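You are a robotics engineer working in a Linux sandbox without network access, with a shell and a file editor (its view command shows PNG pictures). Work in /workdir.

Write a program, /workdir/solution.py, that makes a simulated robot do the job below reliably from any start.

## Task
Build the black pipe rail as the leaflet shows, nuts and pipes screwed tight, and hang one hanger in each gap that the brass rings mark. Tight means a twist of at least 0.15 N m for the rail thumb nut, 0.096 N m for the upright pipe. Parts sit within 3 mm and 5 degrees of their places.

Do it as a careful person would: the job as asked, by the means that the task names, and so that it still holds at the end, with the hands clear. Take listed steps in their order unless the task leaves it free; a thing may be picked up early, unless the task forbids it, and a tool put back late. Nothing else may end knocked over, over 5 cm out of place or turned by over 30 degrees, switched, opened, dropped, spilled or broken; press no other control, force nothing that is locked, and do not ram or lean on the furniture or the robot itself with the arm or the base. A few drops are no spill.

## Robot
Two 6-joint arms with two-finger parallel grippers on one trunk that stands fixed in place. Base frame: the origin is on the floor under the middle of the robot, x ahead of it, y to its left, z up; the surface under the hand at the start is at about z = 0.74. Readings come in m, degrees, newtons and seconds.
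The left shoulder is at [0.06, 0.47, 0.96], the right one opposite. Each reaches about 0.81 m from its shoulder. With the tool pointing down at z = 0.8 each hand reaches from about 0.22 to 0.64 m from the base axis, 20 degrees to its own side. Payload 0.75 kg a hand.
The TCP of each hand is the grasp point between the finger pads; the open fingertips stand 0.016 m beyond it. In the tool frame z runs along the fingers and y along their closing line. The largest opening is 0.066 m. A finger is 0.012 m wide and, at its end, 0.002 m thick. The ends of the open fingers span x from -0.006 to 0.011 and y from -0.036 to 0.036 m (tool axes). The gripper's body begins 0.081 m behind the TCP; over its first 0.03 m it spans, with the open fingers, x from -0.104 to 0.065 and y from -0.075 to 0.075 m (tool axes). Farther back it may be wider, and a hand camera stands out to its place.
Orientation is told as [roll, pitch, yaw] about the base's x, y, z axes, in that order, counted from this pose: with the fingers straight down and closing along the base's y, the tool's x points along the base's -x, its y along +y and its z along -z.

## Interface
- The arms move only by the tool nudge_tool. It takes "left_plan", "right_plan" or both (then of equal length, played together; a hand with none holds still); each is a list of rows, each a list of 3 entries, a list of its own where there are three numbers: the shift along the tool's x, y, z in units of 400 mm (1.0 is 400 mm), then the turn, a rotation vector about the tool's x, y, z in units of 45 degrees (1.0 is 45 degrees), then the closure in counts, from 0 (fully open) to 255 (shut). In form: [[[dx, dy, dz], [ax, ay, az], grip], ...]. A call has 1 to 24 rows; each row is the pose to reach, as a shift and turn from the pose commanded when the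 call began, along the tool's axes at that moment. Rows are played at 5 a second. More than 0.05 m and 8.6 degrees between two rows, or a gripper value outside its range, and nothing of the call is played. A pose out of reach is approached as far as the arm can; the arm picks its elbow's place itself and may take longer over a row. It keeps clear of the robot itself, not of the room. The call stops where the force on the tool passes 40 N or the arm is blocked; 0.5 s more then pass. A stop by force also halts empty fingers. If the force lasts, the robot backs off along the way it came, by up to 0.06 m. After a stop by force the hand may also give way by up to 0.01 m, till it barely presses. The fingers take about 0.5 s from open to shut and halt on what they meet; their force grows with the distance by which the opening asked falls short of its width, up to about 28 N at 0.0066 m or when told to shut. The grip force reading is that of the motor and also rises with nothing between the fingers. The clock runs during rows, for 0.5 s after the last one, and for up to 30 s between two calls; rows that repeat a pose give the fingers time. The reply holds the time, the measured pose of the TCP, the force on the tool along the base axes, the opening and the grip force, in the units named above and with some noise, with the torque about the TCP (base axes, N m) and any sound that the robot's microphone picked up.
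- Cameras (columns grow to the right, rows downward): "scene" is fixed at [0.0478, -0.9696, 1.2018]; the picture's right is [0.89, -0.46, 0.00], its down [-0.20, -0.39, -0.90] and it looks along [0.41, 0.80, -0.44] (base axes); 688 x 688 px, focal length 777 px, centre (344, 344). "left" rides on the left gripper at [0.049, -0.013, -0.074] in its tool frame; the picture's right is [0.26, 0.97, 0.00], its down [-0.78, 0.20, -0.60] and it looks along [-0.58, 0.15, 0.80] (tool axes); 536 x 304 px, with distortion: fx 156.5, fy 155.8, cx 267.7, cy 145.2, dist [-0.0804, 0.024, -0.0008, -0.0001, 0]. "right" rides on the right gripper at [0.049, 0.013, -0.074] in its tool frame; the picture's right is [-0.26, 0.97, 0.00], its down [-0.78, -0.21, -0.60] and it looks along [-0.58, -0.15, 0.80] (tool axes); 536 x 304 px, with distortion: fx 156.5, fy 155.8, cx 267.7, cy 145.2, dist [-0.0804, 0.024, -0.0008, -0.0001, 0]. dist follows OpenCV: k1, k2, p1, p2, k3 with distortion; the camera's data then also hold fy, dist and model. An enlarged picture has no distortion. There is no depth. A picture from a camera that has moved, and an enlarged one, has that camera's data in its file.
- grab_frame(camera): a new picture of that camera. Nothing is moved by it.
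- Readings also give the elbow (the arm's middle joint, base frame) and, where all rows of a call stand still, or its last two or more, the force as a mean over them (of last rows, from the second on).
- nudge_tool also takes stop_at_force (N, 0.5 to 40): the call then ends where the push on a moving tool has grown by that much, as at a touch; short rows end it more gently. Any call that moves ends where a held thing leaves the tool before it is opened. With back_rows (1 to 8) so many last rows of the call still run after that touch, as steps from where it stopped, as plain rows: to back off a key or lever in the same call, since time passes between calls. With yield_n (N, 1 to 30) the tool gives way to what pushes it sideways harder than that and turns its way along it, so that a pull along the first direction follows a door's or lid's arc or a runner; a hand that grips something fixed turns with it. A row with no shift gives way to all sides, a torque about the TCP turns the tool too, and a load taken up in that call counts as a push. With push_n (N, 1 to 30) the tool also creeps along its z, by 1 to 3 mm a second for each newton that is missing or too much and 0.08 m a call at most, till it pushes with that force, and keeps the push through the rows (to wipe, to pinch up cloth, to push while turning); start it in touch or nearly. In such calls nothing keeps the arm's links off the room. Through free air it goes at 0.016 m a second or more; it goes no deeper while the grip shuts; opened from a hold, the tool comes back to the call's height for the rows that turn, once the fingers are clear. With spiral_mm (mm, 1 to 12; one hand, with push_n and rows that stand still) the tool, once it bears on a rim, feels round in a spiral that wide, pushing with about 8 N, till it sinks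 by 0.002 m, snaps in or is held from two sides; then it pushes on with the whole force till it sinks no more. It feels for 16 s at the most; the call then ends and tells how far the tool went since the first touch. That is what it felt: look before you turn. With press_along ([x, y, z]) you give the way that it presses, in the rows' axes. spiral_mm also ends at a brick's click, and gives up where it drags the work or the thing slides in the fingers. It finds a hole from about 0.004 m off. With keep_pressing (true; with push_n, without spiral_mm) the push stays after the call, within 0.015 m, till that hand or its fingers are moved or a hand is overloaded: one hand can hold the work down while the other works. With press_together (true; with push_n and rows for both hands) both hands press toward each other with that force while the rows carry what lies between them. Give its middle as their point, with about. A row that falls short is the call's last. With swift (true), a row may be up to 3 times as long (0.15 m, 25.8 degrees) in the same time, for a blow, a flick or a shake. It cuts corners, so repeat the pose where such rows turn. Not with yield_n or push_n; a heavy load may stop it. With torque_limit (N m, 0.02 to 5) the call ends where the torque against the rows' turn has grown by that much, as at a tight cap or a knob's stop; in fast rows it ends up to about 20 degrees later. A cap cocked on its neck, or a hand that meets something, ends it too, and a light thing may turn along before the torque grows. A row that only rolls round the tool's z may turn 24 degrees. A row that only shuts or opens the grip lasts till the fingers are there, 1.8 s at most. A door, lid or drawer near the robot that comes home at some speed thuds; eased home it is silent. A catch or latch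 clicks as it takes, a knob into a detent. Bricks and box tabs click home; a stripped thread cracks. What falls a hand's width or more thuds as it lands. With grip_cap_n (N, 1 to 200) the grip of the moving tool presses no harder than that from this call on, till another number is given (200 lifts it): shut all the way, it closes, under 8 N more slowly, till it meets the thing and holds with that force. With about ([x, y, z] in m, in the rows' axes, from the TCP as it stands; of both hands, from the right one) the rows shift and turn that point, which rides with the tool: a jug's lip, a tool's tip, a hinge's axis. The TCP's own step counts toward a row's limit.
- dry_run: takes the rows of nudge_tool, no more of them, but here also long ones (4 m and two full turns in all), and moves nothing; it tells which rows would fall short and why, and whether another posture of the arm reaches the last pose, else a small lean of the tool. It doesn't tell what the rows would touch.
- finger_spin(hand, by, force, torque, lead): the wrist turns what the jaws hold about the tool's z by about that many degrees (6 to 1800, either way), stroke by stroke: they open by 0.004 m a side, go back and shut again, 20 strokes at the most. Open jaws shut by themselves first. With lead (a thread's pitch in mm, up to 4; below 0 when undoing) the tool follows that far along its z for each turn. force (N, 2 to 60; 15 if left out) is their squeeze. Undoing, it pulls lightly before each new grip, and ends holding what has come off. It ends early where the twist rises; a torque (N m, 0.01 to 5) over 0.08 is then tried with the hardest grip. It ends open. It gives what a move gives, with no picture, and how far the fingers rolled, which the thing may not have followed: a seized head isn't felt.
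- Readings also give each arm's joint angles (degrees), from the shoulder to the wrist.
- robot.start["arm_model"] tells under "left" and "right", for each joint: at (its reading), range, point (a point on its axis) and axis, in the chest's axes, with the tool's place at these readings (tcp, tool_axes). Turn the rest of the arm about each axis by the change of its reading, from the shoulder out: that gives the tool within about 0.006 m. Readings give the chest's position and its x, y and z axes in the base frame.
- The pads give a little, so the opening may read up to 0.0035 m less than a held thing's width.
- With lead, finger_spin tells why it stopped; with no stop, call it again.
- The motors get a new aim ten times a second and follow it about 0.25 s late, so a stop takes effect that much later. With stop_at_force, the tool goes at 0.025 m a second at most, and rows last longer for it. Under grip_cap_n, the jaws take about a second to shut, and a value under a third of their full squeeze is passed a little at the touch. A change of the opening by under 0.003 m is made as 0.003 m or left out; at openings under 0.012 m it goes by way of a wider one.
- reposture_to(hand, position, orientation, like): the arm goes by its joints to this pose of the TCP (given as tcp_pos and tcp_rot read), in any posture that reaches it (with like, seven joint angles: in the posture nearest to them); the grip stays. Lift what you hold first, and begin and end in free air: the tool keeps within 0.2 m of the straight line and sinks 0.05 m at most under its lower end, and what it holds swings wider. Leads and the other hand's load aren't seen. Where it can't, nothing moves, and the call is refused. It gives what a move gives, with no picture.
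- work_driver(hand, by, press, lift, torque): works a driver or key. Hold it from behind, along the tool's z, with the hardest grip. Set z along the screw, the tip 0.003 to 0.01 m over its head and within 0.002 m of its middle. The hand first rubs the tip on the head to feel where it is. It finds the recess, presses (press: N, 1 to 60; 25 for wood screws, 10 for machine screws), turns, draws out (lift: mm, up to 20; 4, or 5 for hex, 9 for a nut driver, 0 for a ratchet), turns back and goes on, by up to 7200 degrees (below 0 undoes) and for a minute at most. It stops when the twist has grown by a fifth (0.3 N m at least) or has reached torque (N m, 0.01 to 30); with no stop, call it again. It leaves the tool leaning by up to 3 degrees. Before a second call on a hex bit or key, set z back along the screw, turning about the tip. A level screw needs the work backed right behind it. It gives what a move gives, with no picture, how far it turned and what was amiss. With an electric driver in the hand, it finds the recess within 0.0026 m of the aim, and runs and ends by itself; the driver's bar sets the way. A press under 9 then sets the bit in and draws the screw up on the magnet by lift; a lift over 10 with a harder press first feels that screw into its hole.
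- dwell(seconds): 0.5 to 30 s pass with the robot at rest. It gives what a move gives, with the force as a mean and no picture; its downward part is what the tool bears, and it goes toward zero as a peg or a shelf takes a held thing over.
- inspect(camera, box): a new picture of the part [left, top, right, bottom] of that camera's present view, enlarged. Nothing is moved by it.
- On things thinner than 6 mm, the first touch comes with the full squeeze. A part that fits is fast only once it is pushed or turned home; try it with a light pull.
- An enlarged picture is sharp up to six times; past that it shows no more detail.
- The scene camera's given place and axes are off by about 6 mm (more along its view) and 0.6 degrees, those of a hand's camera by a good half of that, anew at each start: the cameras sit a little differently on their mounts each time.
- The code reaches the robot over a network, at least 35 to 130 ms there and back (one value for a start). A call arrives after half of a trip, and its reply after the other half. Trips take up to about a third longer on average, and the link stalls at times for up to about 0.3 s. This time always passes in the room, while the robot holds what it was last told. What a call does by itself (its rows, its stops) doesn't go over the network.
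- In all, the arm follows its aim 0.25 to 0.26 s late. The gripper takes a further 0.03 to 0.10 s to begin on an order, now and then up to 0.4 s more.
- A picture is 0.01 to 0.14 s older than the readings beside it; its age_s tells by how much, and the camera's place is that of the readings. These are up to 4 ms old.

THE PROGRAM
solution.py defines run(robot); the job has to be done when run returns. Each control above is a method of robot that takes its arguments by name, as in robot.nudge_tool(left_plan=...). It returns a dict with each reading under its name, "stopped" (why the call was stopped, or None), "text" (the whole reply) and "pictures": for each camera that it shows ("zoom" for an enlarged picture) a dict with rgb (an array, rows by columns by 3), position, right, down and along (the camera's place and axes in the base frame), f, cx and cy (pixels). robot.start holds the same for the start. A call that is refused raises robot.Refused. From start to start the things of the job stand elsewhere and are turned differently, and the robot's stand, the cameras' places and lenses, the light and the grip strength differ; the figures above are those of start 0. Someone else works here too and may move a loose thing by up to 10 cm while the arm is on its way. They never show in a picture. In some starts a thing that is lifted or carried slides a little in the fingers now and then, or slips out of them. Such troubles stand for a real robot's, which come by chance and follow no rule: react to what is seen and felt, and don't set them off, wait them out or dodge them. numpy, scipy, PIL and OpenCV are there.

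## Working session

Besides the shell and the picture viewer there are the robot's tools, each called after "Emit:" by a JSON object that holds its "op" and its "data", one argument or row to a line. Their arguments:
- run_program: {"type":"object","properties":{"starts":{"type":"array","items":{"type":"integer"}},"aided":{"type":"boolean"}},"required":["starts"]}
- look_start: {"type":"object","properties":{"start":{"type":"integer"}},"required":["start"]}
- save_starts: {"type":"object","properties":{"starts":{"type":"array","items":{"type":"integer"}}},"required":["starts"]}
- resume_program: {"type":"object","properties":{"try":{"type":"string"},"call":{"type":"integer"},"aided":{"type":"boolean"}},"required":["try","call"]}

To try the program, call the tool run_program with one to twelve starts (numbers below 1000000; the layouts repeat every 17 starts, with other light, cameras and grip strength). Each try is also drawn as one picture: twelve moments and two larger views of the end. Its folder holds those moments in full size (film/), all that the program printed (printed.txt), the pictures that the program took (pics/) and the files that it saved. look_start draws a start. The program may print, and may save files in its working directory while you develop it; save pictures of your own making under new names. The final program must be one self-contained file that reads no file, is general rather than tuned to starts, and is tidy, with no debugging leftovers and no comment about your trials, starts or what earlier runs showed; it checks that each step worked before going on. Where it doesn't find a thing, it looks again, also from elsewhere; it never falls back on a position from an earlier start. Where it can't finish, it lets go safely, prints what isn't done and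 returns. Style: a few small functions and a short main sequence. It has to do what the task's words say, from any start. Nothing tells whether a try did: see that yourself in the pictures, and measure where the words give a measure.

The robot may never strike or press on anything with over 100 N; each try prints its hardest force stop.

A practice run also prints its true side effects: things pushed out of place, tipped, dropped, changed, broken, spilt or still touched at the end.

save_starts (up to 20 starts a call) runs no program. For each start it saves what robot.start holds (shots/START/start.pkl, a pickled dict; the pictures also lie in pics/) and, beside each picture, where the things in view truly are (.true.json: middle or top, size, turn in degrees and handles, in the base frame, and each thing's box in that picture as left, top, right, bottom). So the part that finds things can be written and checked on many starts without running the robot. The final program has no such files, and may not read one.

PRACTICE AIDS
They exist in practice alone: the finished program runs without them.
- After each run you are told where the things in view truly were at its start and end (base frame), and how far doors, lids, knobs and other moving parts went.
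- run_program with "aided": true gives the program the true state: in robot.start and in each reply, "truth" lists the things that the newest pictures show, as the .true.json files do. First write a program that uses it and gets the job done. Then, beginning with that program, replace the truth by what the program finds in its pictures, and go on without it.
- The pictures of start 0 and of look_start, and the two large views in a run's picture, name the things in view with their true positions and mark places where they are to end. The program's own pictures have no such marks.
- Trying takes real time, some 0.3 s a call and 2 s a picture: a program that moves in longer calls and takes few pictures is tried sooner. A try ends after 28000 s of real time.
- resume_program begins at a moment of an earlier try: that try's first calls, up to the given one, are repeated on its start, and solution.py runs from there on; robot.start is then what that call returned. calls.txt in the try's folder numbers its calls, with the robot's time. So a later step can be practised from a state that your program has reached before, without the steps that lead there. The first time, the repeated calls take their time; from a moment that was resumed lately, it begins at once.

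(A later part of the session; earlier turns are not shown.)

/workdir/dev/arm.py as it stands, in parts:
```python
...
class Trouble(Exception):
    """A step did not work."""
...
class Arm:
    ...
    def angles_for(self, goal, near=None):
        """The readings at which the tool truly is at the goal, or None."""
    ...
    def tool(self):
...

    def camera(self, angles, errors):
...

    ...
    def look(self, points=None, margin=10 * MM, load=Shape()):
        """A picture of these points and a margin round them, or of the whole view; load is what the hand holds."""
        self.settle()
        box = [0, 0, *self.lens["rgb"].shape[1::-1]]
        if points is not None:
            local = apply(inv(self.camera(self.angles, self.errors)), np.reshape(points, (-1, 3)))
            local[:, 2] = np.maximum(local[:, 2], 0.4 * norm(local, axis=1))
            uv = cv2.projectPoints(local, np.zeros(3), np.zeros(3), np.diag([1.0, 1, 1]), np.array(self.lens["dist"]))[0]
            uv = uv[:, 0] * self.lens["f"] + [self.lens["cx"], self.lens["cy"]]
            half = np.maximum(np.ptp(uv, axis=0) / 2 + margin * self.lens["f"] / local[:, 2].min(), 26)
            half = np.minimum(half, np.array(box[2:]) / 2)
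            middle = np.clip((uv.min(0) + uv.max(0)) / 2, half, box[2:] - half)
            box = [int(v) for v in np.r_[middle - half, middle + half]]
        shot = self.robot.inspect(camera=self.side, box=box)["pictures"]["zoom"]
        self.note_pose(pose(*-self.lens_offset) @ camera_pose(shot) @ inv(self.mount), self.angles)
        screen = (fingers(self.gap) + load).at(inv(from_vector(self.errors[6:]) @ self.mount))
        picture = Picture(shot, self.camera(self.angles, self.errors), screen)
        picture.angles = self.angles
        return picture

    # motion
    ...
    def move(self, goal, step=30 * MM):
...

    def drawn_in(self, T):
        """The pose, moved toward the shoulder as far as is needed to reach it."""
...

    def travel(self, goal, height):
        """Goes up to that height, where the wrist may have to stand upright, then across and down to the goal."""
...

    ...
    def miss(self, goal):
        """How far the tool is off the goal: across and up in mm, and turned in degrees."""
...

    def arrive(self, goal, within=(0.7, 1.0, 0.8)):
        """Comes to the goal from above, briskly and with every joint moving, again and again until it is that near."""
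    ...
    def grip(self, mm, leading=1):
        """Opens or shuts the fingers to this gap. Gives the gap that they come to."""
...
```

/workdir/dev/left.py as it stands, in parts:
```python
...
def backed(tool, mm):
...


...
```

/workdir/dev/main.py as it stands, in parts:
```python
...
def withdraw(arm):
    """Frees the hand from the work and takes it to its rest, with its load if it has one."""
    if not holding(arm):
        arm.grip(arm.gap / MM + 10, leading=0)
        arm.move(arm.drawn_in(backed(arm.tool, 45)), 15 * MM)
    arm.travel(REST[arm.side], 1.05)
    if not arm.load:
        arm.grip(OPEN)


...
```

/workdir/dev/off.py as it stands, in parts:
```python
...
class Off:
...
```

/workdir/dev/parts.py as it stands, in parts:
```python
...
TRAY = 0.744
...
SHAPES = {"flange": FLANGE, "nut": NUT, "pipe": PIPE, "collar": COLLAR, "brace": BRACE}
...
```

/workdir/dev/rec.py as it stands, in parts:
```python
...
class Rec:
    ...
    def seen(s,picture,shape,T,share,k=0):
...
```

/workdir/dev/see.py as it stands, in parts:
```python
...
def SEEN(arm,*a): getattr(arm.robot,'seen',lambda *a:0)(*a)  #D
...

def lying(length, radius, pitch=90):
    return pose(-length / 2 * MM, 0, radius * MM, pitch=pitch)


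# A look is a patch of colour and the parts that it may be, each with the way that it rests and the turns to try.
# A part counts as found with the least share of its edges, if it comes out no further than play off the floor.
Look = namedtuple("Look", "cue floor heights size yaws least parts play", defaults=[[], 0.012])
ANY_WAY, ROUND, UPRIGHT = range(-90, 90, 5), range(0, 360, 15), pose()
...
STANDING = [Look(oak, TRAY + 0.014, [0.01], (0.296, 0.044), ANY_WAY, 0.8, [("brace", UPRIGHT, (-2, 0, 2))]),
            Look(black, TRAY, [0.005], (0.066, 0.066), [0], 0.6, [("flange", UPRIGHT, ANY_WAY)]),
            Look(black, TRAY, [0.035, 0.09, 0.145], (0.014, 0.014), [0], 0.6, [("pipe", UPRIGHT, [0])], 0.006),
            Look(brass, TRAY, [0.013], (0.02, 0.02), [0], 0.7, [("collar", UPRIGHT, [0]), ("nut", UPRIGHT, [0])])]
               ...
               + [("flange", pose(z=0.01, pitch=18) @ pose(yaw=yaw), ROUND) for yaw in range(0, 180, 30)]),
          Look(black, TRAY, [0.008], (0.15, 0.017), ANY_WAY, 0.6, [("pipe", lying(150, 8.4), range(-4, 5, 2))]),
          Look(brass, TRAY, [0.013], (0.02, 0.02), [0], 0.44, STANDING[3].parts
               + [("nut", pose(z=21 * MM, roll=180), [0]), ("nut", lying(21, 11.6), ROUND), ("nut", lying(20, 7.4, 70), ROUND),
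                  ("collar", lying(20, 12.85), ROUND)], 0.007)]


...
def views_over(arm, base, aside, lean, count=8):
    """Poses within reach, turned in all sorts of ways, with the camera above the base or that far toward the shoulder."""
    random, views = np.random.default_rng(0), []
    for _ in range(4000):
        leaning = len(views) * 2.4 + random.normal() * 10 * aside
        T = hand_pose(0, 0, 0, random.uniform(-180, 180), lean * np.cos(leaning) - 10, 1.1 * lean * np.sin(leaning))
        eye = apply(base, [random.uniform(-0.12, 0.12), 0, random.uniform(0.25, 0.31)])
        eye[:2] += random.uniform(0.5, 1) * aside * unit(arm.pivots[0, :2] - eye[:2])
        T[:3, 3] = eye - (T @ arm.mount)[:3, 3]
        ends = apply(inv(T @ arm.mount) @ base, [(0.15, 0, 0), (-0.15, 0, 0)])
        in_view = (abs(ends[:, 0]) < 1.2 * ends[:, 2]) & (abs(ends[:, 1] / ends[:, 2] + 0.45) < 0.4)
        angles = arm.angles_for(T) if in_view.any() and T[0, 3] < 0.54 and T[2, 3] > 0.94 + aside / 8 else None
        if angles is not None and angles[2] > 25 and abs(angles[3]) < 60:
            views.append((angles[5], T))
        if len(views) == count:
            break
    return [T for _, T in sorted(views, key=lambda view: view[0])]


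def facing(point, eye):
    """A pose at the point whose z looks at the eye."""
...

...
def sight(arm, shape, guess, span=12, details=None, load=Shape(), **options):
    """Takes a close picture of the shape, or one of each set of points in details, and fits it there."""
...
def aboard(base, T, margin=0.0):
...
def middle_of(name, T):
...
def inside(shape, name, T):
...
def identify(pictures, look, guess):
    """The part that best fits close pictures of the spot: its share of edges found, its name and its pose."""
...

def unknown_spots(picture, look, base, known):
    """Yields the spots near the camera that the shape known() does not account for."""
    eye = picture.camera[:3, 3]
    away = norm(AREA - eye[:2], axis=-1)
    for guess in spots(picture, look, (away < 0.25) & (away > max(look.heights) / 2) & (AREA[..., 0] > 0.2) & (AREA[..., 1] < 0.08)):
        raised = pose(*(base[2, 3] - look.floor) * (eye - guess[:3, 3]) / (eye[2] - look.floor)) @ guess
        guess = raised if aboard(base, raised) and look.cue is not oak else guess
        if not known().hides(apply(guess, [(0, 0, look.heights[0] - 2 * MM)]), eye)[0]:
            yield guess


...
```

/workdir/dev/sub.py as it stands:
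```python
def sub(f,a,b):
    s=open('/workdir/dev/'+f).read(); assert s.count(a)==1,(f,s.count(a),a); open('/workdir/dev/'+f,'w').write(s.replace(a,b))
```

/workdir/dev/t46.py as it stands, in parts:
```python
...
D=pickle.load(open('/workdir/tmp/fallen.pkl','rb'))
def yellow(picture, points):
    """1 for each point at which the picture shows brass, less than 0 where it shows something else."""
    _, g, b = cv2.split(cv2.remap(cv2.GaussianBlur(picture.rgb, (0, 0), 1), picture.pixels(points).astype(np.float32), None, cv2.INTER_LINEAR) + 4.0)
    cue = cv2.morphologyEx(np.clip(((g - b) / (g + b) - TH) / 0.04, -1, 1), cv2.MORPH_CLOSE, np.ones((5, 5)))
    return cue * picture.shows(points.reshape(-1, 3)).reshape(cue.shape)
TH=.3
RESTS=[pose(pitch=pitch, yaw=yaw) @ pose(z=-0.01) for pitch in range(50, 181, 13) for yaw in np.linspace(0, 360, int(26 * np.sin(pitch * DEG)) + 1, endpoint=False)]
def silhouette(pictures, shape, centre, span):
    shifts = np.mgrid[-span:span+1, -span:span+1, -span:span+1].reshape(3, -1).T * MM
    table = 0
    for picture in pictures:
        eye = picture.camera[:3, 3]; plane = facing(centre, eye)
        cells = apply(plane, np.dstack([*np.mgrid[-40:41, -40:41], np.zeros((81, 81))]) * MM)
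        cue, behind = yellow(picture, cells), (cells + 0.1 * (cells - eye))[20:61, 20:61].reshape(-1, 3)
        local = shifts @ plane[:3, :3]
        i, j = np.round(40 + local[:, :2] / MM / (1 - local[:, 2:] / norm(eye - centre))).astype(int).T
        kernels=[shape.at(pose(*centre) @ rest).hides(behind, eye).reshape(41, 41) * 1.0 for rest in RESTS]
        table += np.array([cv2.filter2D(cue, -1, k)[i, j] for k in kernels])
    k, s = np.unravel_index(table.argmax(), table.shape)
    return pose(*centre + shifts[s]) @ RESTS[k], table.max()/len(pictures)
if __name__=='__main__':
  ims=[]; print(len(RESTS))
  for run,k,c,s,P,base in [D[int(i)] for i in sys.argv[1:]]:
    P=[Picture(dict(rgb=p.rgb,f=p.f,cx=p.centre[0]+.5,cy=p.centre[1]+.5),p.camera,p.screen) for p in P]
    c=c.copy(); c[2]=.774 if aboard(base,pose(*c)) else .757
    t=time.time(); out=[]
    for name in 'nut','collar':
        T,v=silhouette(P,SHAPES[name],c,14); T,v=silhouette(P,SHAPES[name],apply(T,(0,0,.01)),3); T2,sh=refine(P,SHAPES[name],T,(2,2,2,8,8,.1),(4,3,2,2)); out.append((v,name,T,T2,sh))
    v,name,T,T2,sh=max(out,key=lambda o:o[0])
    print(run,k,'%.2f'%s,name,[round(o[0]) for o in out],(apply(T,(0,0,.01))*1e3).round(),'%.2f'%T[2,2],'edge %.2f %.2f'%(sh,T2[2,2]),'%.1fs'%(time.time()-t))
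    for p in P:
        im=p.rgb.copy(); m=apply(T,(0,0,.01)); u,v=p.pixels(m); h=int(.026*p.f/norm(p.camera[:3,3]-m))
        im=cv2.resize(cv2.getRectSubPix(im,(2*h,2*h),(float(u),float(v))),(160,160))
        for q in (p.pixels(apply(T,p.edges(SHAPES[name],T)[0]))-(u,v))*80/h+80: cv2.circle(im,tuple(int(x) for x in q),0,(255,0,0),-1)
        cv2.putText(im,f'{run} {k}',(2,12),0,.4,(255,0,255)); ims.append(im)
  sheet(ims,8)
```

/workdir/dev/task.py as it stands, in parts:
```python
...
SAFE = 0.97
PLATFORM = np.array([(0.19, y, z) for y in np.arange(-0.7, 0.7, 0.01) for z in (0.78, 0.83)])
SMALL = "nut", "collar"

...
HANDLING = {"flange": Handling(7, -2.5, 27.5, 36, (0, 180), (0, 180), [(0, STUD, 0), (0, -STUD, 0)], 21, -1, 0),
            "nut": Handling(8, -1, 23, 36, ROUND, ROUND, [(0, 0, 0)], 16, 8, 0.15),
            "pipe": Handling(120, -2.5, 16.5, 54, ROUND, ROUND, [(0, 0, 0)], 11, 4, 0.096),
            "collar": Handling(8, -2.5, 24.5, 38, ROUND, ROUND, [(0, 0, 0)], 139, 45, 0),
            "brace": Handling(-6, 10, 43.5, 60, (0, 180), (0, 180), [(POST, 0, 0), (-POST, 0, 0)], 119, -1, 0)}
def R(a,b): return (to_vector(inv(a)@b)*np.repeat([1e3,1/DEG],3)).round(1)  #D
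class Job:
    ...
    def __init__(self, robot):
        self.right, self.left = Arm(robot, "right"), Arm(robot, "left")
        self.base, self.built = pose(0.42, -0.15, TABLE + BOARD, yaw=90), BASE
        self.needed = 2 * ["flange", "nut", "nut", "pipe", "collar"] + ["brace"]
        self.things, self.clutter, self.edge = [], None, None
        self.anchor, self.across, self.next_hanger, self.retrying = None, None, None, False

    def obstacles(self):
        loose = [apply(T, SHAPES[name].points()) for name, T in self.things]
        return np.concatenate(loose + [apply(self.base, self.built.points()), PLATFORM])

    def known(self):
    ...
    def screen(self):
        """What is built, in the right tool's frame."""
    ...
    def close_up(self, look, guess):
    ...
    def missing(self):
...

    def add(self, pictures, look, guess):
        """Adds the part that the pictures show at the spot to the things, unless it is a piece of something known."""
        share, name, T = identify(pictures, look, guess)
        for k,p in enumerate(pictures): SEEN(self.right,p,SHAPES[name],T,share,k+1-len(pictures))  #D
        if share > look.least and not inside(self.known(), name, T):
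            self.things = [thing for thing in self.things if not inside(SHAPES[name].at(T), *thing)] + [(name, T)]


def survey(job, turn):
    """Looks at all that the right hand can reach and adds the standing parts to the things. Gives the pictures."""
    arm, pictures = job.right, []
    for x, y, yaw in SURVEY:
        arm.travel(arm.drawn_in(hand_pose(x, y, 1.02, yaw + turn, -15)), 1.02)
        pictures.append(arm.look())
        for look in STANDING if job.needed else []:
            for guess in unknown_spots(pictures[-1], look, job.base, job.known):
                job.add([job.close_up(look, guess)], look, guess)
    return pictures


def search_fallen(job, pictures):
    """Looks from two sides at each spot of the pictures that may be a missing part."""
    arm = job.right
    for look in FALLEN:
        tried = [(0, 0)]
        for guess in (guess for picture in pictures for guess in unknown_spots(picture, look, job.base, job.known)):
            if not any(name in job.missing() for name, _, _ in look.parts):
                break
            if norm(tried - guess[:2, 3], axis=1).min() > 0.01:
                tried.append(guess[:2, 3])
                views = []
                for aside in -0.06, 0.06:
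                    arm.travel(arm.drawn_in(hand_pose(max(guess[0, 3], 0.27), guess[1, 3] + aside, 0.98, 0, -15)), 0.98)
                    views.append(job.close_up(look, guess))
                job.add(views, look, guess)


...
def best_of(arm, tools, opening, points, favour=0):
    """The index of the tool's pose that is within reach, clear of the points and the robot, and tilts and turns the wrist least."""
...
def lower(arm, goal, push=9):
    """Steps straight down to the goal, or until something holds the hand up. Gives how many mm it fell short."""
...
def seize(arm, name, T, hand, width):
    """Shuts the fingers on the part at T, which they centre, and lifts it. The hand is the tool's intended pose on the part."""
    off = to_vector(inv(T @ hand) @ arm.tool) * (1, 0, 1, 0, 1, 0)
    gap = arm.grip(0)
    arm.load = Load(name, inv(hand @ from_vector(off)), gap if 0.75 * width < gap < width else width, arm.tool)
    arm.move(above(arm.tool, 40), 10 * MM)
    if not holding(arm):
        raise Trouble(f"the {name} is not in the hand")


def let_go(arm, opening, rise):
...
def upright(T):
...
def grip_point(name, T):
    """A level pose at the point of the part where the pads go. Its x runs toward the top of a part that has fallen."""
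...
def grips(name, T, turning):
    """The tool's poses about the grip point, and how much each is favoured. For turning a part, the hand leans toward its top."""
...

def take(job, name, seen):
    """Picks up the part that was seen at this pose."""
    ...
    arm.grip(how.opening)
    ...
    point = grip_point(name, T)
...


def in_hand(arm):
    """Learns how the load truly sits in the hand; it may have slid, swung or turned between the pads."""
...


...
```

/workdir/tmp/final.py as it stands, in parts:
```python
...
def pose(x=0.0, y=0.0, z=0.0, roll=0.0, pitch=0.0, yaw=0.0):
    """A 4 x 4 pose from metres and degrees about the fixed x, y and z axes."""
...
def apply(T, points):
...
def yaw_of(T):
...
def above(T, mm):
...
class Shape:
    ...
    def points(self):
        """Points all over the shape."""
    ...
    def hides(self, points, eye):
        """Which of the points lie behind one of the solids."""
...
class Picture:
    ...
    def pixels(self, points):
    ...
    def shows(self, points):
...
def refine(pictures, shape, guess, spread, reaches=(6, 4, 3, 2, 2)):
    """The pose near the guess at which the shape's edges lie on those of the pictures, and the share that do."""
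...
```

View /workdir/tmp/a.png

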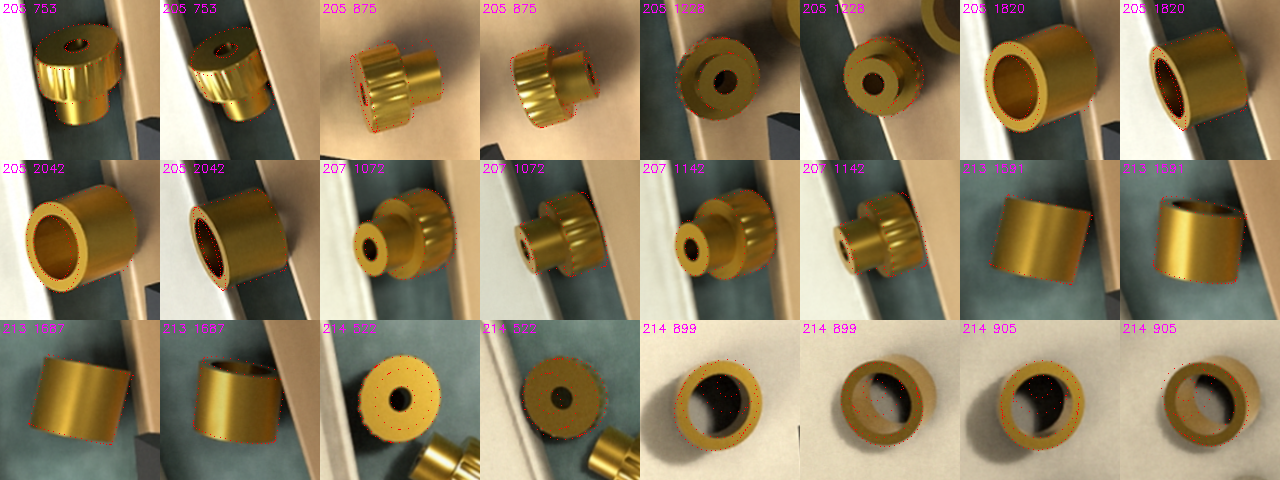

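```bash
cd /workdir; mkdir -p old/c11 && cp dev/{geo,parts,arm,see,drag,task,left,main,go}.py old/c11/; cd dev; cat > /tmp/e1.py <<'E'
from sub import sub
sub('see.py','''          Look(brass, TRAY, [0.013], (0.02, 0.02), [0], 0.44, STANDING[3].parts
               + [("nut", pose(z=21 * MM, roll=180), [0]), ("nut", lying(21, 11.6), ROUND), ("nut", lying(20, 7.4, 70), ROUND),
                  ("collar", lying(20, 12.85), ROUND)], 0.007)]
''','''          STANDING[3]._replace(least=0.62)]
TUMBLES = [pose(pitch=pitch, yaw=yaw) @ pose(z=-10 * MM) for pitch in range(50, 181, 13)
           for yaw in np.linspace(0, 360, int(26 * np.sin(pitch * DEG)) + 1, endpoint=False)]
''')
sub('see.py','''def lying(length, radius, pitch=90):
    return pose(-length / 2 * MM, 0, radius * MM, pitch=pitch)


''','')
sub('see.py','lying(150, 8.4)','pose(-0.075, 0, 0.0084, pitch=90)')
sub('see.py','''def unknown_spots(''','''def yellow(picture, points):
    """Up to 1 for each point at which a close picture shows brass, down to -1 where it shows something else."""
    colours = cv2.remap(cv2.GaussianBlur(picture.rgb, (0, 0), 1), picture.pixels(points).astype(np.float32), None, cv2.INTER_LINEAR)
    _, g, b = cv2.split(colours + 4.0)
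    cue = cv2.morphologyEx(np.clip(((g - b) / (g + b) - 0.3) / 0.04, -1, 1), cv2.MORPH_CLOSE, np.ones((5, 5)))
    return cue * picture.shows(points.reshape(-1, 3)).reshape(cue.shape)


def silhouette(pictures, shape, middle, span):
    """The tumbled pose within span mm of the middle at which the shape covers most brass, and how many square mm that is."""
    shifts, table = (np.indices([2 * span + 1] * 3).reshape(3, -1).T - span) * MM, 0
    for picture in pictures:
        eye = picture.camera[:3, 3]
        plane = facing(middle, eye)
        cells = apply(plane, np.dstack([*np.mgrid[-40:41, -40:41], np.zeros((81, 81))]) * MM)
        cue, behind = yellow(picture, cells), (1.1 * cells - 0.1 * eye)[20:61, 20:61].reshape(-1, 3)
        local = shifts @ plane[:3, :3]
        i, j = np.round(40 + local[:, :2] / MM / (1 - local[:, 2:] / norm(eye - middle))).astype(int).T
        masks = [1.0 * shape.at(pose(*middle) @ T).hides(behind, eye).reshape(41, 41) for T in TUMBLES]
        table += np.array([cv2.filter2D(cue, -1, mask)[i, j] for mask in masks])
    tumble, shift = np.unravel_index(table.argmax(), table.shape)
    return pose(*middle + shifts[shift]) @ TUMBLES[tumble], table.max() / len(pictures)


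def identify_tumbled(pictures, names, guess):
    """Of the small parts with these names, the one whose outline best fits the brass at the spot: that area, its name and its pose."""
    found = []
    for name in names:
        T, _ = silhouette(pictures, SHAPES[name], apply(guess, (0, 0, 0.013)), 16)
        T, area = silhouette(pictures, SHAPES[name], middle_of(name, T), 3)
        found.append((area, name, refine(pictures, SHAPES[name], T, (2, 2, 2, 8, 8, 0.1), (4, 3, 2, 2))[0]))
    return max(found, key=lambda candidate: candidate[0])


def unknown_spots(''')
sub('see.py','''    for _ in range(4000):
        leaning = len(views) * 2.4 + random.normal() * 10 * aside
''','''    for easing in np.linspace(0, 1, 5000):
        leaning = len(views) * 2.4 + random.normal() * (10 * aside + 3 * easing)
''')
sub('see.py','''        eye[:2] += random.uniform(0.5, 1) * aside * unit''','''        eye[:2] += random.uniform(0.5, 1) * (aside + 0.2 * easing) * unit''')
sub('task.py','''    def add(self, pictures, look, guess):
        """Adds the part that the pictures show at the spot to the things, unless it is a piece of something known."""
        share, name, T = identify(pictures, look, guess)
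        for k,p in enumerate(pictures): SEEN(self.right,p,SHAPES[name],T,share,k+1-len(pictures))  #D
        if share > look.least and not inside(self.known(), name, T):
            self.things = [thing for thing in self.things if not inside(SHAPES[name].at(T), *thing)] + [(name, T)]
''','''    def add(self, least, match, name, T):
        """Adds a part to the things if it matches well enough and is no piece of something known. Tells whether it matches."""
        SEEN(self.right,self.right.last,SHAPES[name],T,match if match<1.1 else match/1e3)  #D
        if match > least and not inside(self.known(), name, T):
            self.things = [thing for thing in self.things if not inside(SHAPES[name].at(T), *thing)] + [(name, T)]
        return match > least
''')
sub('arm.py','''        picture.angles = self.angles
''','''        picture.angles = self.angles
        self.last = picture  #D
''')
sub('task.py','job.add([job.close_up(look, guess)], look, guess)','job.add(look.least, *identify([job.close_up(look, guess)], look, guess))')
sub('task.py','''            if not any(name in job.missing() for name, _, _ in look.parts):
                break
''','''            names = {name for name, _, _ in look.parts} & set(job.missing())
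            if not names:
                break
''')
sub('task.py','''guess[1, 3] + aside, 0.98, 0, -15)), 0.98)''','''guess[1, 3] + aside, 0.98, 0, -4)), 0.98)''')
sub('task.py','''                job.add(views, look, guess)
''','''                if not job.add(look.least, *identify(views, look, guess)) and look.cue is brass:
                    job.add(200, *identify_tumbled(views, names, guess))
''')
sub('task.py','''        return np.concatenate(loose + [apply(self.base, self.built.points()), PLATFORM])''','''        return np.concatenate(loose + [apply(self.base, np.r_[self.built.points(), BASE_TOP]), PLATFORM])''')
sub('task.py','''SMALL = "nut"''','''BASE_TOP = np.array([(x, y, 0) for x in range(-164, 165, 8) for y in range(-64, 65, 8)]) * MM
SMALL = "nut"''')
sub('task.py','self.things, self.clutter, self.edge = [], None, None','self.things, self.bumps, self.clutter, self.edge = [], [], None, None')
sub('task.py','gap if 0.75 * width < gap < width else width','gap if 0.55 * width < gap < 1.25 * width else width')
a=open('task.py').read(); i=a.index('def take(job'); j=a.index('def in_hand(')
sub('task.py',a[i:j],'''def reach_for(job, name, seen):
    """Lowers the open fingers round a part. Gives its pose, the tool's pose on it, and the mm by which the hand fell short."""
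    arm, how, shape, point = job.right, HANDLING[name], SHAPES[name], grip_point(name, seen)
    hands, favour = grips(name, seen, not upright(seen) and aboard(job.base, seen))
    hand = hands[best_of(arm, [point @ hand for hand in hands], how.opening, np.vstack([job.obstacles(), *job.bumps]), favour)]
    over = (apply(seen, shape.points())[:, 2].max() - point[2, 3]) / MM + 9
    arm.grip(how.opening)
    arm.travel(above(point @ hand, over + 25), SAFE if arm.miss(point @ hand)[0] > 30 else 0)
    turns = (0,) if abs(seen[2, 2]) > 0.7 and how.grips is ROUND else (-4, 0, 4)
    T, share = sight(arm, shape, seen, load=job.screen(), turns=turns, spread=(5, 5, 3, 2, 2, 4), pivot=point)
    print('take',name,(T[:3,3]*1e3).round(1),R(seen,T),'%.2f'%share,'tilt %.0f'%(np.arccos(-.99999*hand[2,2])/DEG),'' if upright(T) else 'yaw %.0f'%yaw_of(hand@DOWN))  #D
    if share < 0.45 and (upright(seen) or name not in SMALL):
        raise Trouble(f"the {name} is no longer where it was")
    T = T if share >= 0.45 else seen
    goal = grip_point(name, T) @ hand
    arm.arrive(above(goal, over), (1, 2, 1))
    short = lower(arm, goal)
    job.bumps.append(apply(arm.tool, [(0.003, side * arm.gap / 2, 0.016) for side in (1, -1)]))
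    if short > 3:
        arm.grip(how.width + 4, leading=0)
        short = lower(arm, goal, 6)
    return T, goal, short


def take(job, name, seen):
    """Picks up the part that was seen at this pose. Where the fingers land on something, it tries from other sides."""
    arm = job.right
    job.things = [thing for thing in job.things if thing[1] is not seen]
    for allowed in (6, 7, 9, 12) if name in SMALL else (6, 6):
        T, goal, short = reach_for(job, name, seen)
        if short < allowed:
            break
        let_go(arm, HANDLING[name].width + 6, 50)
    else:
        raise Trouble(f"the fingers do not get round the {name}")
    if upright(T):
        T = grip_point(name, T) @ pose(z=-norm((grip_point(name, T) - T)[:3, 3]))
    elif name != "nut" and T[:3, 2] @ arm.tool[:3, 2] > 0:
        T = T @ pose(z=SHAPES[name].points()[:, 2].max(), roll=180)
    seize(arm, name, T, inv(T) @ goal, HANDLING[name].width)
    job.bumps = []


''')
sub('main.py','''        arm.move(arm.drawn_in(backed(arm.tool, 45)), 15 * MM)
''','''        ways = [arm.drawn_in(T) for T in (backed(arm.tool, 45), above(arm.tool, 45))]
        arm.move(next((T for T in ways if arm.angles_for(T) is not None), arm.tool), 15 * MM)
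''')
E
python /tmp/e1.py; cat rec.py; cat > t48.py <<'E'
from off import *
o=Off('057_start208','03'); arm=o.job.right; import time
for x in (.36,.42,.48,.53,.57):
    print(x,[min(len(views_over(arm,pose(x,y,.761,yaw=yaw),0,25)) for yaw in (-70,0,50,90)) for y in (-.22,-.12,-.04)])
E
time python t48.py
```

```text
"""dev helper: wraps the robot, keeps a log of calls in log.pkl, fit pictures in fits/, and job states for resuming"""
import time, pickle, os, cv2, numpy as np
from dbg import draw
class Rec:
    def __init__(s,robot):
        s._r=robot; s.log=[]; s.start=robot.start; s.Refused=robot.Refused; s.tag=None; s.n=0; s.t=0; s.note=''
        s._add('start',{},robot.start); os.makedirs('fits',exist_ok=True); s.fits=open('fits.txt','w')
    def _add(s,name,kw,r):
        e={k:v for k,v in r.items() if k not in('pictures','truth')}
        if s.tag is not None or name=='start': e['pictures']={c:dict(p) for c,p in r.get('pictures',{}).items()}
        s.log.append((name,kw,e,s.tag)); s.t=r.get('time',s.t)
        odd=[l for l in r.get('text','').split('\n') if l and ('out of reach' in l or not l.startswith(("left","right","chest","time","stops so")))]
        if name not in('inspect','start','dry_run') and odd: print('  !',s.n,' '.join(odd).replace('; the commanded pose is now the measured one','').replace('stopped in row','row').replace(' hand out of reach, approached as far as the arm can',' SHORT').replace(' (right hand): the torque grew by the amount asked',' T')[:200])
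    def seen(s,picture,shape,T,share,k=0):
        im=draw(picture,[(shape,T)],'%d %.2f'%(s.n+k,share),sc=1); cv2.imwrite('fits/%d.jpg'%(s.n+k),im[...,::-1])
        print(s.n+k,len(shape.edges),(T[:3,3]*1e3).round(1),'%.2f'%share,file=s.fits,flush=True)
    def __getattr__(s,name):
        if name.startswith('_'): raise AttributeError(name)
        f=getattr(s._r,name)
        def g(**kw):
            r=f(**kw); s.n+=1; s._add(name,kw,r); return r
        return g
    def save(s): pickle.dump(s.log,open('log.pkl','wb'))
    def __reduce__(s): return (int,(s.n,))
def keep(job,label):
    r=job.right.robot; pickle.dump(job,open(f'state_{label}.pkl','wb')); print(f'== {label}: call {r.n} t={r.t:.0f} cpu={time.process_time():.0f} {time.strftime("%H:%M")}',flush=True)
def restore(robot,run,label):
    job=pickle.load(open(f'/workdir/runs/{run}/state_{label}.pkl','rb')); robot.n=job.right.robot; open('off','w').write(str(robot.n))
    job.right.robot=job.left.robot=robot; return job
def rebuilt(job,brace=True):
    from task import BASE,FLANGE,NUT,PIPE,COLLAR,BRACE,pose,POST,STUD,SEAT,MM
    S=BASE
    for e in(1,-1): S=S+FLANGE.at(pose(e*POST,0,SEAT))+NUT.at(pose(e*POST,STUD,SEAT+5*MM))+NUT.at(pose(e*POST,-STUD,SEAT+5*MM))+PIPE.at(pose(e*POST,0,SEAT+6*MM))+COLLAR.at(pose(e*POST,0,SEAT+17*MM))
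    job.built=S+BRACE.at(pose(z=SEAT+37*MM))
0.36 [8, 8, 8]
0.42 [8, 8, 8]
0.48 [8, 8, 8]
0.53 [8, 8, 0]
0.57 [1, 0, 0]Traceback (most recent call last):
  File "/tmp/e1.py", line 1, in <module>
    from sub import sub
ModuleNotFoundError: No module named 'sub'

real	0m41.468s
user	0m41.611s
sys	0m0.048s
```

```bash
cd /workdir/dev; PYTHONPATH=. python /tmp/e1.py && time python t48.py
```

```text
0.36 [8, 8, 8]
0.42 [8, 8, 8]
0.48 [8, 8, 8]
0.53 [8, 8, 8]
0.57 [8, 8, 8]
real	0m13.590s
user	0m13.727s
sys	0m0.052s
```

```bash
cd /workdir/dev; python - <<'E'
from sub import sub
sub('task.py',"SAFE if arm.miss(point @ hand)[0] > 30 else 0)","SAFE)")
E
cat ../solution.py; cat dsum.py; python -c "import main"
```

```text
import sys; sys.path.insert(0,'/workdir/dev')
from go import *
@wrap
def run(robot):
    drops(robot,5)
import sys,re,glob
for d in sorted(glob.glob('/workdir/runs/'+sys.argv[1]+'*')):
    if len(sys.argv)>2 and d[-3:] not in sys.argv[2:]: continue
    print('==',d[-3:]); on=False; prev=None
    for l in open(d+'/out.txt'):
        l=l.rstrip()
        if l.startswith('>> DROP'): on=True
        if l.startswith('survey'):
            l='S '+' '.join(re.findall(r'[nc]\([^)]* [^)]*\)',l))+' n%d c%d'%(l.count('n('),l.count('c('))
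            if l==prev: continue
        prev=l
        if l.startswith(('TROUBLE','FAILED','EXC','LOST','  !')) or on and l.startswith(('>> DROP','S ','STOOD')) or on and l.startswith('take') and 'yaw' in l or on and l.startswith('  lower') and float(l.split()[3])>4:
            print(re.sub(r' +',' ',l).replace('TROUBLE call','T').replace("Trouble('the ",'').replace(' < tried','')[:150])
```

Emit:
{"op": "run_program", "data": {
  "starts": [205,206,207,209,211,212,213,214]
}}

```text
start 205: the program ran to its end; ended at 2851 s after 2935 calls; force stops 0; side effects: none; picture: runs/058_start205/film.png
truly, at the start (base frame, m): oak base middle [0.478, -0.13, 0.761], turned 8.0 degrees; pipe flange middle [0.422, -0.4, 0.752], turned -90.0 degrees; brass collar middle [0.556, -0.27, 0.75], turned -99.0 degrees; pipe flange middle [0.422, -0.492, 0.752], turned -90.0 degrees; brass collar middle [0.506, -0.505, 0.754], turned 147.0 degrees; oak brace middle [0.47, -0.564, 0.763], turned 0.0 degrees; top rail middle [0.472, 0.26, 0.765], turned 2.0 degrees; small hanger middle [0.351, 0.139, 0.796], turned 2.0 degrees; small hanger middle [0.385, 0.14, 0.796], turned 2.0 degrees; small hanger middle [0.419, 0.141, 0.796], turned 2.0 degrees; small hanger middle [0.453, 0.142, 0.796], turned 2.0 degrees; small hanger middle [0.487, 0.143, 0.796], turned 2.0 degrees; small hanger middle [0.521, 0.144, 0.796], turned 2.0 degrees; rail thumb nut middle [0.345, -0.381, 0.754], turned -90.0 degrees; rail thumb nut middle [0.325, -0.461, 0.754], turned 134.0 degrees; upright pipe middle [0.585, -0.4, 0.819], turned -90.0 degrees
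truly, at the end (base frame, m): oak base middle [0.427, -0.248, 0.761], turned -2.0 degrees; pipe flange middle [0.551, -0.252, 0.77], turned 178.0 degrees; brass collar middle [0.427, -0.22, 0.772], turned -44.0 degrees; pipe flange middle [0.302, -0.245, 0.77], turned -2.0 degrees; brass collar middle [0.506, -0.505, 0.754], turned 147.0 degrees; oak brace middle [0.47, -0.564, 0.763], turned 0.0 degrees; top rail middle [0.472, 0.26, 0.765], turned 2.0 degrees; small hanger middle [0.351, 0.139, 0.796], turned 2.0 degrees; small hanger middle [0.385, 0.14, 0.796], turned 2.0 degrees; small hanger middle [0.419, 0.141, 0.796], turned 2.0 degrees; small hanger middle [0.453, 0.142, 0.796], turned 2.0 degrees; small hanger middle [0.487, 0.143, 0.796], turned 2.0 degrees; small hanger middle [0.521, 0.144, 0.796], turned 2.0 degrees; rail thumb nut middle [0.345, -0.381, 0.754], turned -90.0 degrees; rail thumb nut middle [0.325, -0.461, 0.754], turned 134.0 degrees; upright pipe middle [0.585, -0.4, 0.819], turned -90.0 degrees
DONE

start 206: the program ran to its end; ended at 8337 s after 8157 calls; force stops 1, the hardest at 41 N; side effects: rail nut2 is still touched; picture: runs/058_start206/film.png
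truly, at the start (base frame, m): oak base middle [0.492, -0.15, 0.761], turned 105.0 degrees; pipe flange middle [0.422, -0.4, 0.752], turned -90.0 degrees; brass collar middle [0.535, -0.405, 0.754], turned 138.0 degrees; pipe flange middle [0.422, -0.492, 0.752], turned -90.0 degrees; brass collar middle [0.504, -0.456, 0.754], turned 72.0 degrees; oak brace middle [0.47, -0.564, 0.763], turned 0.0 degrees; top rail middle [0.463, 0.267, 0.765], turned 2.0 degrees; small hanger middle [0.342, 0.145, 0.796], turned 2.0 degrees; small hanger middle [0.376, 0.146, 0.796], turned 2.0 degrees; small hanger middle [0.41, 0.147, 0.796], turned 2.0 degrees; small hanger middle [0.444, 0.148, 0.796], turned 2.0 degrees; small hanger middle [0.478, 0.15, 0.796], turned 2.0 degrees; small hanger middle [0.512, 0.151, 0.796], turned 2.0 degrees; rail thumb nut middle [0.329, -0.34, 0.752], turned 81.0 degrees; rail thumb nut middle [0.345, -0.424, 0.754], turned -90.0 degrees; upright pipe middle [0.585, -0.4, 0.819], turned -90.0 degrees
truly, at the end (base frame, m): oak base middle [0.432, -0.259, 0.761], turned -179.0 degrees; pipe flange middle [0.558, -0.259, 0.77], turned -180.0 degrees; brass collar middle [0.43, -0.236, 0.772], turned -104.0 degrees; pipe flange middle [0.307, -0.26, 0.77], turned 1.0 degrees; brass collar middle [0.544, -0.469, 0.765], turned 67.0 degrees; oak brace middle [0.499, -0.571, 0.766], turned -6.0 degrees; top rail middle [0.463, 0.267, 0.765], turned 2.0 degrees; small hanger middle [0.342, 0.145, 0.796], turned 2.0 degrees; small hanger middle [0.376, 0.146, 0.796], turned 2.0 degrees; small hanger middle [0.41, 0.147, 0.796], turned 2.0 degrees; small hanger middle [0.444, 0.148, 0.796], turned 2.0 degrees; small hanger middle [0.478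, 0.15, 0.796], turned 2.0 degrees; small hanger middle [0.512, 0.151, 0.796], turned 2.0 degrees; rail thumb nut middle [0.431, -0.289, 0.772], turned 15.0 degrees; rail thumb nut middle [0.383, -0.416, 0.769], turned -95.0 degrees; upright pipe middle [0.62, -0.423, 0.835], turned -84.0 degrees
LOST 4

start 207: the program ran to its end; ended at 2583 s after 2600 calls; force stops 0; side effects: none; picture: runs/058_start207/film.png
truly, at the start (base frame, m): oak base middle [0.441, -0.083, 0.761], turned 89.0 degrees; pipe flange middle [0.412, -0.354, 0.752], turned -90.0 degrees; brass collar middle [0.523, -0.354, 0.754], turned -125.0 degrees; pipe flange middle [0.412, -0.446, 0.752], turned -90.0 degrees; brass collar middle [0.529, -0.458, 0.754], turned 172.0 degrees; oak brace middle [0.461, -0.518, 0.763], turned 0.0 degrees; top rail middle [0.476, 0.327, 0.765], turned 1.0 degrees; small hanger middle [0.353, 0.207, 0.796], turned 1.0 degrees; small hanger middle [0.387, 0.208, 0.796], turned 1.0 degrees; small hanger middle [0.421, 0.208, 0.796], turned 1.0 degrees; small hanger middle [0.455, 0.209, 0.796], turned 1.0 degrees; small hanger middle [0.489, 0.209, 0.796], turned 1.0 degrees; small hanger middle [0.523, 0.21, 0.796], turned 1.0 degrees; rail thumb nut middle [0.324, -0.217, 0.75], turned -26.0 degrees; rail thumb nut middle [0.335, -0.378, 0.754], turned -90.0 degrees; upright pipe middle [0.575, -0.354, 0.819], turned -90.0 degrees
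truly, at the end (base frame, m): oak base middle [0.417, -0.21, 0.761], turned 178.0 degrees; pipe flange middle [0.541, -0.215, 0.77], turned 179.0 degrees; brass collar middle [0.417, -0.181, 0.772], turned 171.0 degrees; pipe flange middle [0.292, -0.207, 0.77], turned 178.0 degrees; brass collar middle [0.532, -0.458, 0.754], turned 171.0 degrees; oak brace middle [0.463, -0.518, 0.763], turned 0.0 degrees; top rail middle [0.476, 0.327, 0.765], turned 1.0 degrees; small hanger middle [0.353, 0.207, 0.796], turned 1.0 degrees; small hanger middle [0.387, 0.208, 0.796], turned 1.0 degrees; small hanger middle [0.421, 0.208, 0.796], turned 1.0 degrees; small hanger middle [0.455, 0.209, 0.796], turned 1.0 degrees; small hanger middle [0.489, 0.209, 0.796], turned 1.0 degrees; small hanger middle [0.523, 0.21, 0.796], turned 1.0 degrees; rail thumb nut middle [0.416, -0.241, 0.772], turned -107.0 degrees; rail thumb nut middle [0.338, -0.378, 0.754], turned -90.0 degrees; upright pipe middle [0.579, -0.355, 0.819], turned -90.0 degrees
DONE

start 209: the program ran to its end; ended at 2825 s after 2746 calls; force stops 0; side effects: none; picture: runs/058_start209/film.png
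truly, at the start (base frame, m): oak base middle [0.413, -0.065, 0.761], turned -13.0 degrees; pipe flange middle [0.381, -0.354, 0.752], turned -93.0 degrees; brass collar middle [0.458, -0.352, 0.754], turned -175.0 degrees; pipe flange middle [0.376, -0.446, 0.752], turned -93.0 degrees; brass collar middle [0.464, -0.45, 0.754], turned -93.0 degrees; oak brace middle [0.421, -0.52, 0.763], turned -3.0 degrees; top rail middle [0.42, 0.36, 0.763], turned 16.0 degrees; small hanger middle [0.299, 0.188, 0.796], turned 3.0 degrees; small hanger middle [0.333, 0.19, 0.796], turned 3.0 degrees; small hanger middle [0.367, 0.192, 0.796], turned 3.0 degrees; small hanger middle [0.401, 0.193, 0.796], turned 3.0 degrees; small hanger middle [0.435, 0.195, 0.796], turned 3.0 degrees; small hanger middle [0.469, 0.197, 0.796], turned 3.0 degrees; rail thumb nut middle [0.286, -0.323, 0.754], turned -65.0 degrees; rail thumb nut middle [0.303, -0.374, 0.754], turned -93.0 degrees; upright pipe middle [0.544, -0.362, 0.819], turned -93.0 degrees
truly, at the end (base frame, m): oak base middle [0.397, -0.2, 0.761], turned 2.0 degrees; pipe flange middle [0.522, -0.195, 0.77], turned -178.0 degrees; brass collar middle [0.486, -0.259, 0.772], turned -17.0 degrees; pipe flange middle [0.272, -0.206, 0.77], turned -177.0 degrees; brass collar middle [0.478, -0.451, 0.754], turned -94.0 degrees; oak brace middle [0.436, -0.52, 0.763], turned -4.0 degrees; top rail middle [0.42, 0.36, 0.763], turned 16.0 degrees; small hanger middle [0.299, 0.188, 0.796], turned 3.0 degrees; small hanger middle [0.333, 0.19, 0.796], turned 3.0 degrees; small hanger middle [0.367, 0.192, 0.796], turned 3.0 degrees; small hanger middle [0.401, 0.193, 0.796], turned 3.0 degrees; small hanger middle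 [0.435, 0.195, 0.796], turned 3.0 degrees; small hanger middle [0.469, 0.197, 0.796], turned 3.0 degrees; rail thumb nut middle [0.396, -0.228, 0.772], turned -135.0 degrees; rail thumb nut middle [0.395, -0.169, 0.772], turned -165.0 degrees; upright pipe middle [0.56, -0.365, 0.819], turned -99.0 degrees
DONE

start 211: the program ran to its end; ended at 2992 s after 3106 calls; force stops 0; side effects: none; picture: runs/058_start211/film.png
truly, at the start (base frame, m): oak base middle [0.53, -0.1, 0.761], turned -69.0 degrees; pipe flange middle [0.436, -0.353, 0.752], turned -91.0 degrees; brass collar middle [0.37, -0.238, 0.75], turned -109.0 degrees; pipe flange middle [0.433, -0.445, 0.752], turned -91.0 degrees; brass collar middle [0.549, -0.412, 0.754], turned -149.0 degrees; oak brace middle [0.479, -0.518, 0.763], turned -1.0 degrees; top rail middle [0.474, 0.315, 0.765], turned 1.0 degrees; small hanger middle [0.351, 0.195, 0.796], turned 1.0 degrees; small hanger middle [0.385, 0.196, 0.796], turned 1.0 degrees; small hanger middle [0.419, 0.196, 0.796], turned 1.0 degrees; small hanger middle [0.453, 0.197, 0.796], turned 1.0 degrees; small hanger middle [0.487, 0.198, 0.796], turned 1.0 degrees; small hanger middle [0.521, 0.198, 0.796], turned 1.0 degrees; rail thumb nut middle [0.325, -0.219, 0.75], turned 61.0 degrees; rail thumb nut middle [0.358, -0.375, 0.754], turned -91.0 degrees; upright pipe middle [0.598, -0.357, 0.819], turned -91.0 degrees
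truly, at the end (base frame, m): oak base middle [0.425, -0.214, 0.761], turned -2.0 degrees; pipe flange middle [0.549, -0.22, 0.77], turned 178.0 degrees; brass collar middle [0.415, -0.296, 0.768], turned -123.0 degrees; pipe flange middle [0.299, -0.21, 0.77], turned 177.0 degrees; brass collar middle [0.548, -0.411, 0.754], turned -149.0 degrees; oak brace middle [0.477, -0.517, 0.763], turned -2.0 degrees; top rail middle [0.474, 0.315, 0.765], turned 1.0 degrees; small hanger middle [0.351, 0.195, 0.796], turned 1.0 degrees; small hanger middle [0.385, 0.196, 0.796], turned 1.0 degrees; small hanger middle [0.419, 0.196, 0.796], turned 1.0 degrees; small hanger middle [0.453, 0.197, 0.796], turned 1.0 degrees; small hanger middle [0.487, 0.198, 0.796], turned 1.0 degrees; small hanger middle [0.521, 0.198, 0.796], turned 1.0 degrees; rail thumb nut middle [0.409, -0.288, 0.773], turned 1.0 degrees; rail thumb nut middle [0.358, -0.374, 0.754], turned -92.0 degrees; upright pipe middle [0.598, -0.357, 0.819], turned -92.0 degrees
LOST 0

start 212: the program ran to its end; ended at 2752 s after 2571 calls; force stops 1, the hardest at 40 N; side effects: none; picture: runs/058_start212/film.png
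truly, at the start (base frame, m): oak base middle [0.409, -0.084, 0.761], turned 9.0 degrees; pipe flange middle [0.364, -0.406, 0.752], turned -90.0 degrees; brass collar middle [0.505, -0.335, 0.75], turned -36.0 degrees; pipe flange middle [0.365, -0.498, 0.752], turned -90.0 degrees; brass collar middle [0.449, -0.471, 0.754], turned -34.0 degrees; oak brace middle [0.413, -0.57, 0.763], turned 0.0 degrees; top rail middle [0.399, 0.326, 0.763], turned 23.0 degrees; small hanger middle [0.292, 0.145, 0.796], turned -4.0 degrees; small hanger middle [0.326, 0.143, 0.796], turned -4.0 degrees; small hanger middle [0.36, 0.14, 0.796], turned -4.0 degrees; small hanger middle [0.394, 0.138, 0.796], turned -4.0 degrees; small hanger middle [0.428, 0.136, 0.796], turned -4.0 degrees; small hanger middle [0.462, 0.133, 0.796], turned -4.0 degrees; rail thumb nut middle [0.287, -0.388, 0.754], turned -90.0 degrees; rail thumb nut middle [0.287, -0.431, 0.754], turned -90.0 degrees; upright pipe middle [0.527, -0.405, 0.819], turned -90.0 degrees
truly, at the end (base frame, m): oak base middle [0.407, -0.202, 0.761], turned 3.0 degrees; pipe flange middle [0.531, -0.196, 0.77], turned -176.0 degrees; brass collar middle [0.372, -0.306, 0.75], turned -130.0 degrees; pipe flange middle [0.282, -0.209, 0.77], turned 4.0 degrees; brass collar middle [0.45, -0.469, 0.754], turned -39.0 degrees; oak brace middle [0.399, -0.579, 0.763], turned -8.0 degrees; top rail middle [0.399, 0.326, 0.763], turned 23.0 degrees; small hanger middle [0.292, 0.145, 0.796], turned -4.0 degrees; small hanger middle [0.326, 0.143, 0.796], turned -4.0 degrees; small hanger middle [0.36, 0.14, 0.796], turned -4.0 degrees; small hanger middle [0.394, 0.138, 0.796], turned -4.0 degrees; small hanger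 middle [0.428, 0.136, 0.796], turned -4.0 degrees; small hanger middle [0.462, 0.133, 0.796], turned -4.0 degrees; rail thumb nut middle [0.404, -0.176, 0.772], turned 135.0 degrees; rail thumb nut middle [0.297, -0.416, 0.754], turned -99.0 degrees; upright pipe middle [0.538, -0.416, 0.819], turned -91.0 degrees
DONE

start 213: the program ran to its end; ended at 747 s after 660 calls; force stops 0; side effects: none; picture: runs/058_start213/film.png
truly, at the start (base frame, m): oak base middle [0.378, -0.07, 0.761], turned 26.0 degrees; pipe flange middle [0.326, -0.347, 0.752], turned -89.0 degrees; brass collar middle [0.416, -0.395, 0.754], turned 81.0 degrees; pipe flange middle [0.328, -0.439, 0.752], turned -89.0 degrees; brass collar middle [0.448, -0.321, 0.754], turned -53.0 degrees; oak brace middle [0.377, -0.51, 0.763], turned 1.0 degrees; top rail middle [0.37, 0.313, 0.765], turned 0.0 degrees; small hanger middle [0.245, 0.195, 0.796], turned 0.0 degrees; small hanger middle [0.279, 0.195, 0.796], turned 0.0 degrees; small hanger middle [0.313, 0.195, 0.796], turned 0.0 degrees; small hanger middle [0.347, 0.195, 0.796], turned 0.0 degrees; small hanger middle [0.381, 0.195, 0.796], turned 0.0 degrees; small hanger middle [0.415, 0.195, 0.796], turned 0.0 degrees; rail thumb nut middle [0.223, -0.252, 0.75], turned -121.0 degrees; rail thumb nut middle [0.231, -0.344, 0.754], turned -100.0 degrees; upright pipe middle [0.489, -0.344, 0.819], turned -89.0 degrees
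truly, at the end (base frame, m): oak base middle [0.383, -0.18, 0.761], turned -2.0 degrees; pipe flange middle [0.507, -0.185, 0.77], turned 178.0 degrees; brass collar middle [0.418, -0.393, 0.754], turned 80.0 degrees; pipe flange middle [0.258, -0.177, 0.77], turned 178.0 degrees; brass collar middle [0.451, -0.32, 0.754], turned -54.0 degrees; oak brace middle [0.378, -0.509, 0.763], turned 1.0 degrees; top rail middle [0.37, 0.313, 0.765], turned 0.0 degrees; small hanger middle [0.245, 0.195, 0.796], turned 0.0 degrees; small hanger middle [0.279, 0.195, 0.796], turned 0.0 degrees; small hanger middle [0.313, 0.195, 0.796], turned 0.0 degrees; small hanger middle [0.347, 0.195, 0.796], turned 0.0 degrees; small hanger middle [0.381, 0.195, 0.796], turned 0.0 degrees; small hanger middle [0.415, 0.195, 0.796], turned 0.0 degrees; rail thumb nut middle [0.371, -0.193, 0.773], turned -123.0 degrees; rail thumb nut middle [0.233, -0.342, 0.754], turned -100.0 degrees; upright pipe middle [0.492, -0.343, 0.819], turned -90.0 degrees
EXC play:166 < follow:177 < move:195 < travel:208 < carry:266 < set_down:290 < drops:75 < run:5 Trouble('stopped in row 1 (right hand): the held thing left the tool')

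start 214: the program ran to its end; ended at 2022 s after 1904 calls; force stops 0; side effects: none; picture: runs/058_start214/film.png
truly, at the start (base frame, m): oak base middle [0.416, -0.201, 0.761], turned -179.0 degrees; pipe flange middle [0.372, -0.45, 0.752], turned -90.0 degrees; brass collar middle [0.495, -0.448, 0.754], turned -176.0 degrees; pipe flange middle [0.372, -0.542, 0.752], turned -90.0 degrees; brass collar middle [0.472, -0.5, 0.754], turned 42.0 degrees; oak brace middle [0.42, -0.614, 0.763], turned 0.0 degrees; top rail middle [0.414, 0.225, 0.765], turned 3.0 degrees; small hanger middle [0.296, 0.101, 0.796], turned 3.0 degrees; small hanger middle [0.33, 0.103, 0.796], turned 3.0 degrees; small hanger middle [0.364, 0.104, 0.796], turned 3.0 degrees; small hanger middle [0.398, 0.106, 0.796], turned 3.0 degrees; small hanger middle [0.432, 0.108, 0.796], turned 3.0 degrees; small hanger middle [0.465, 0.11, 0.796], turned 3.0 degrees; rail thumb nut middle [0.295, -0.381, 0.75], turned -72.0 degrees; rail thumb nut middle [0.297, -0.331, 0.75], turned 135.0 degrees; upright pipe middle [0.535, -0.45, 0.819], turned -90.0 degrees
truly, at the end (base frame, m): oak base middle [0.401, -0.209, 0.761], turned 180.0 degrees; pipe flange middle [0.526, -0.209, 0.77], turned 180.0 degrees; brass collar middle [0.216, -0.37, 0.75], turned 69.0 degrees; pipe flange middle [0.276, -0.209, 0.77], turned 0.0 degrees; brass collar middle [0.472, -0.5, 0.754], turned 42.0 degrees; oak brace middle [0.42, -0.614, 0.763], turned 0.0 degrees; top rail middle [0.414, 0.225, 0.765], turned 3.0 degrees; small hanger middle [0.296, 0.101, 0.796], turned 3.0 degrees; small hanger middle [0.33, 0.103, 0.796], turned 3.0 degrees; small hanger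 middle [0.364, 0.104, 0.796], turned 3.0 degrees; small hanger middle [0.398, 0.106, 0.796], turned 3.0 degrees; small hanger middle [0.432, 0.108, 0.796], turned 3.0 degrees; small hanger middle [0.465, 0.11, 0.796], turned 3.0 degrees; rail thumb nut middle [0.295, -0.381, 0.75], turned -72.0 degrees; rail thumb nut middle [0.4, -0.242, 0.772], turned -105.0 degrees; upright pipe middle [0.535, -0.45, 0.819], turned -90.0 degrees
DONE
```

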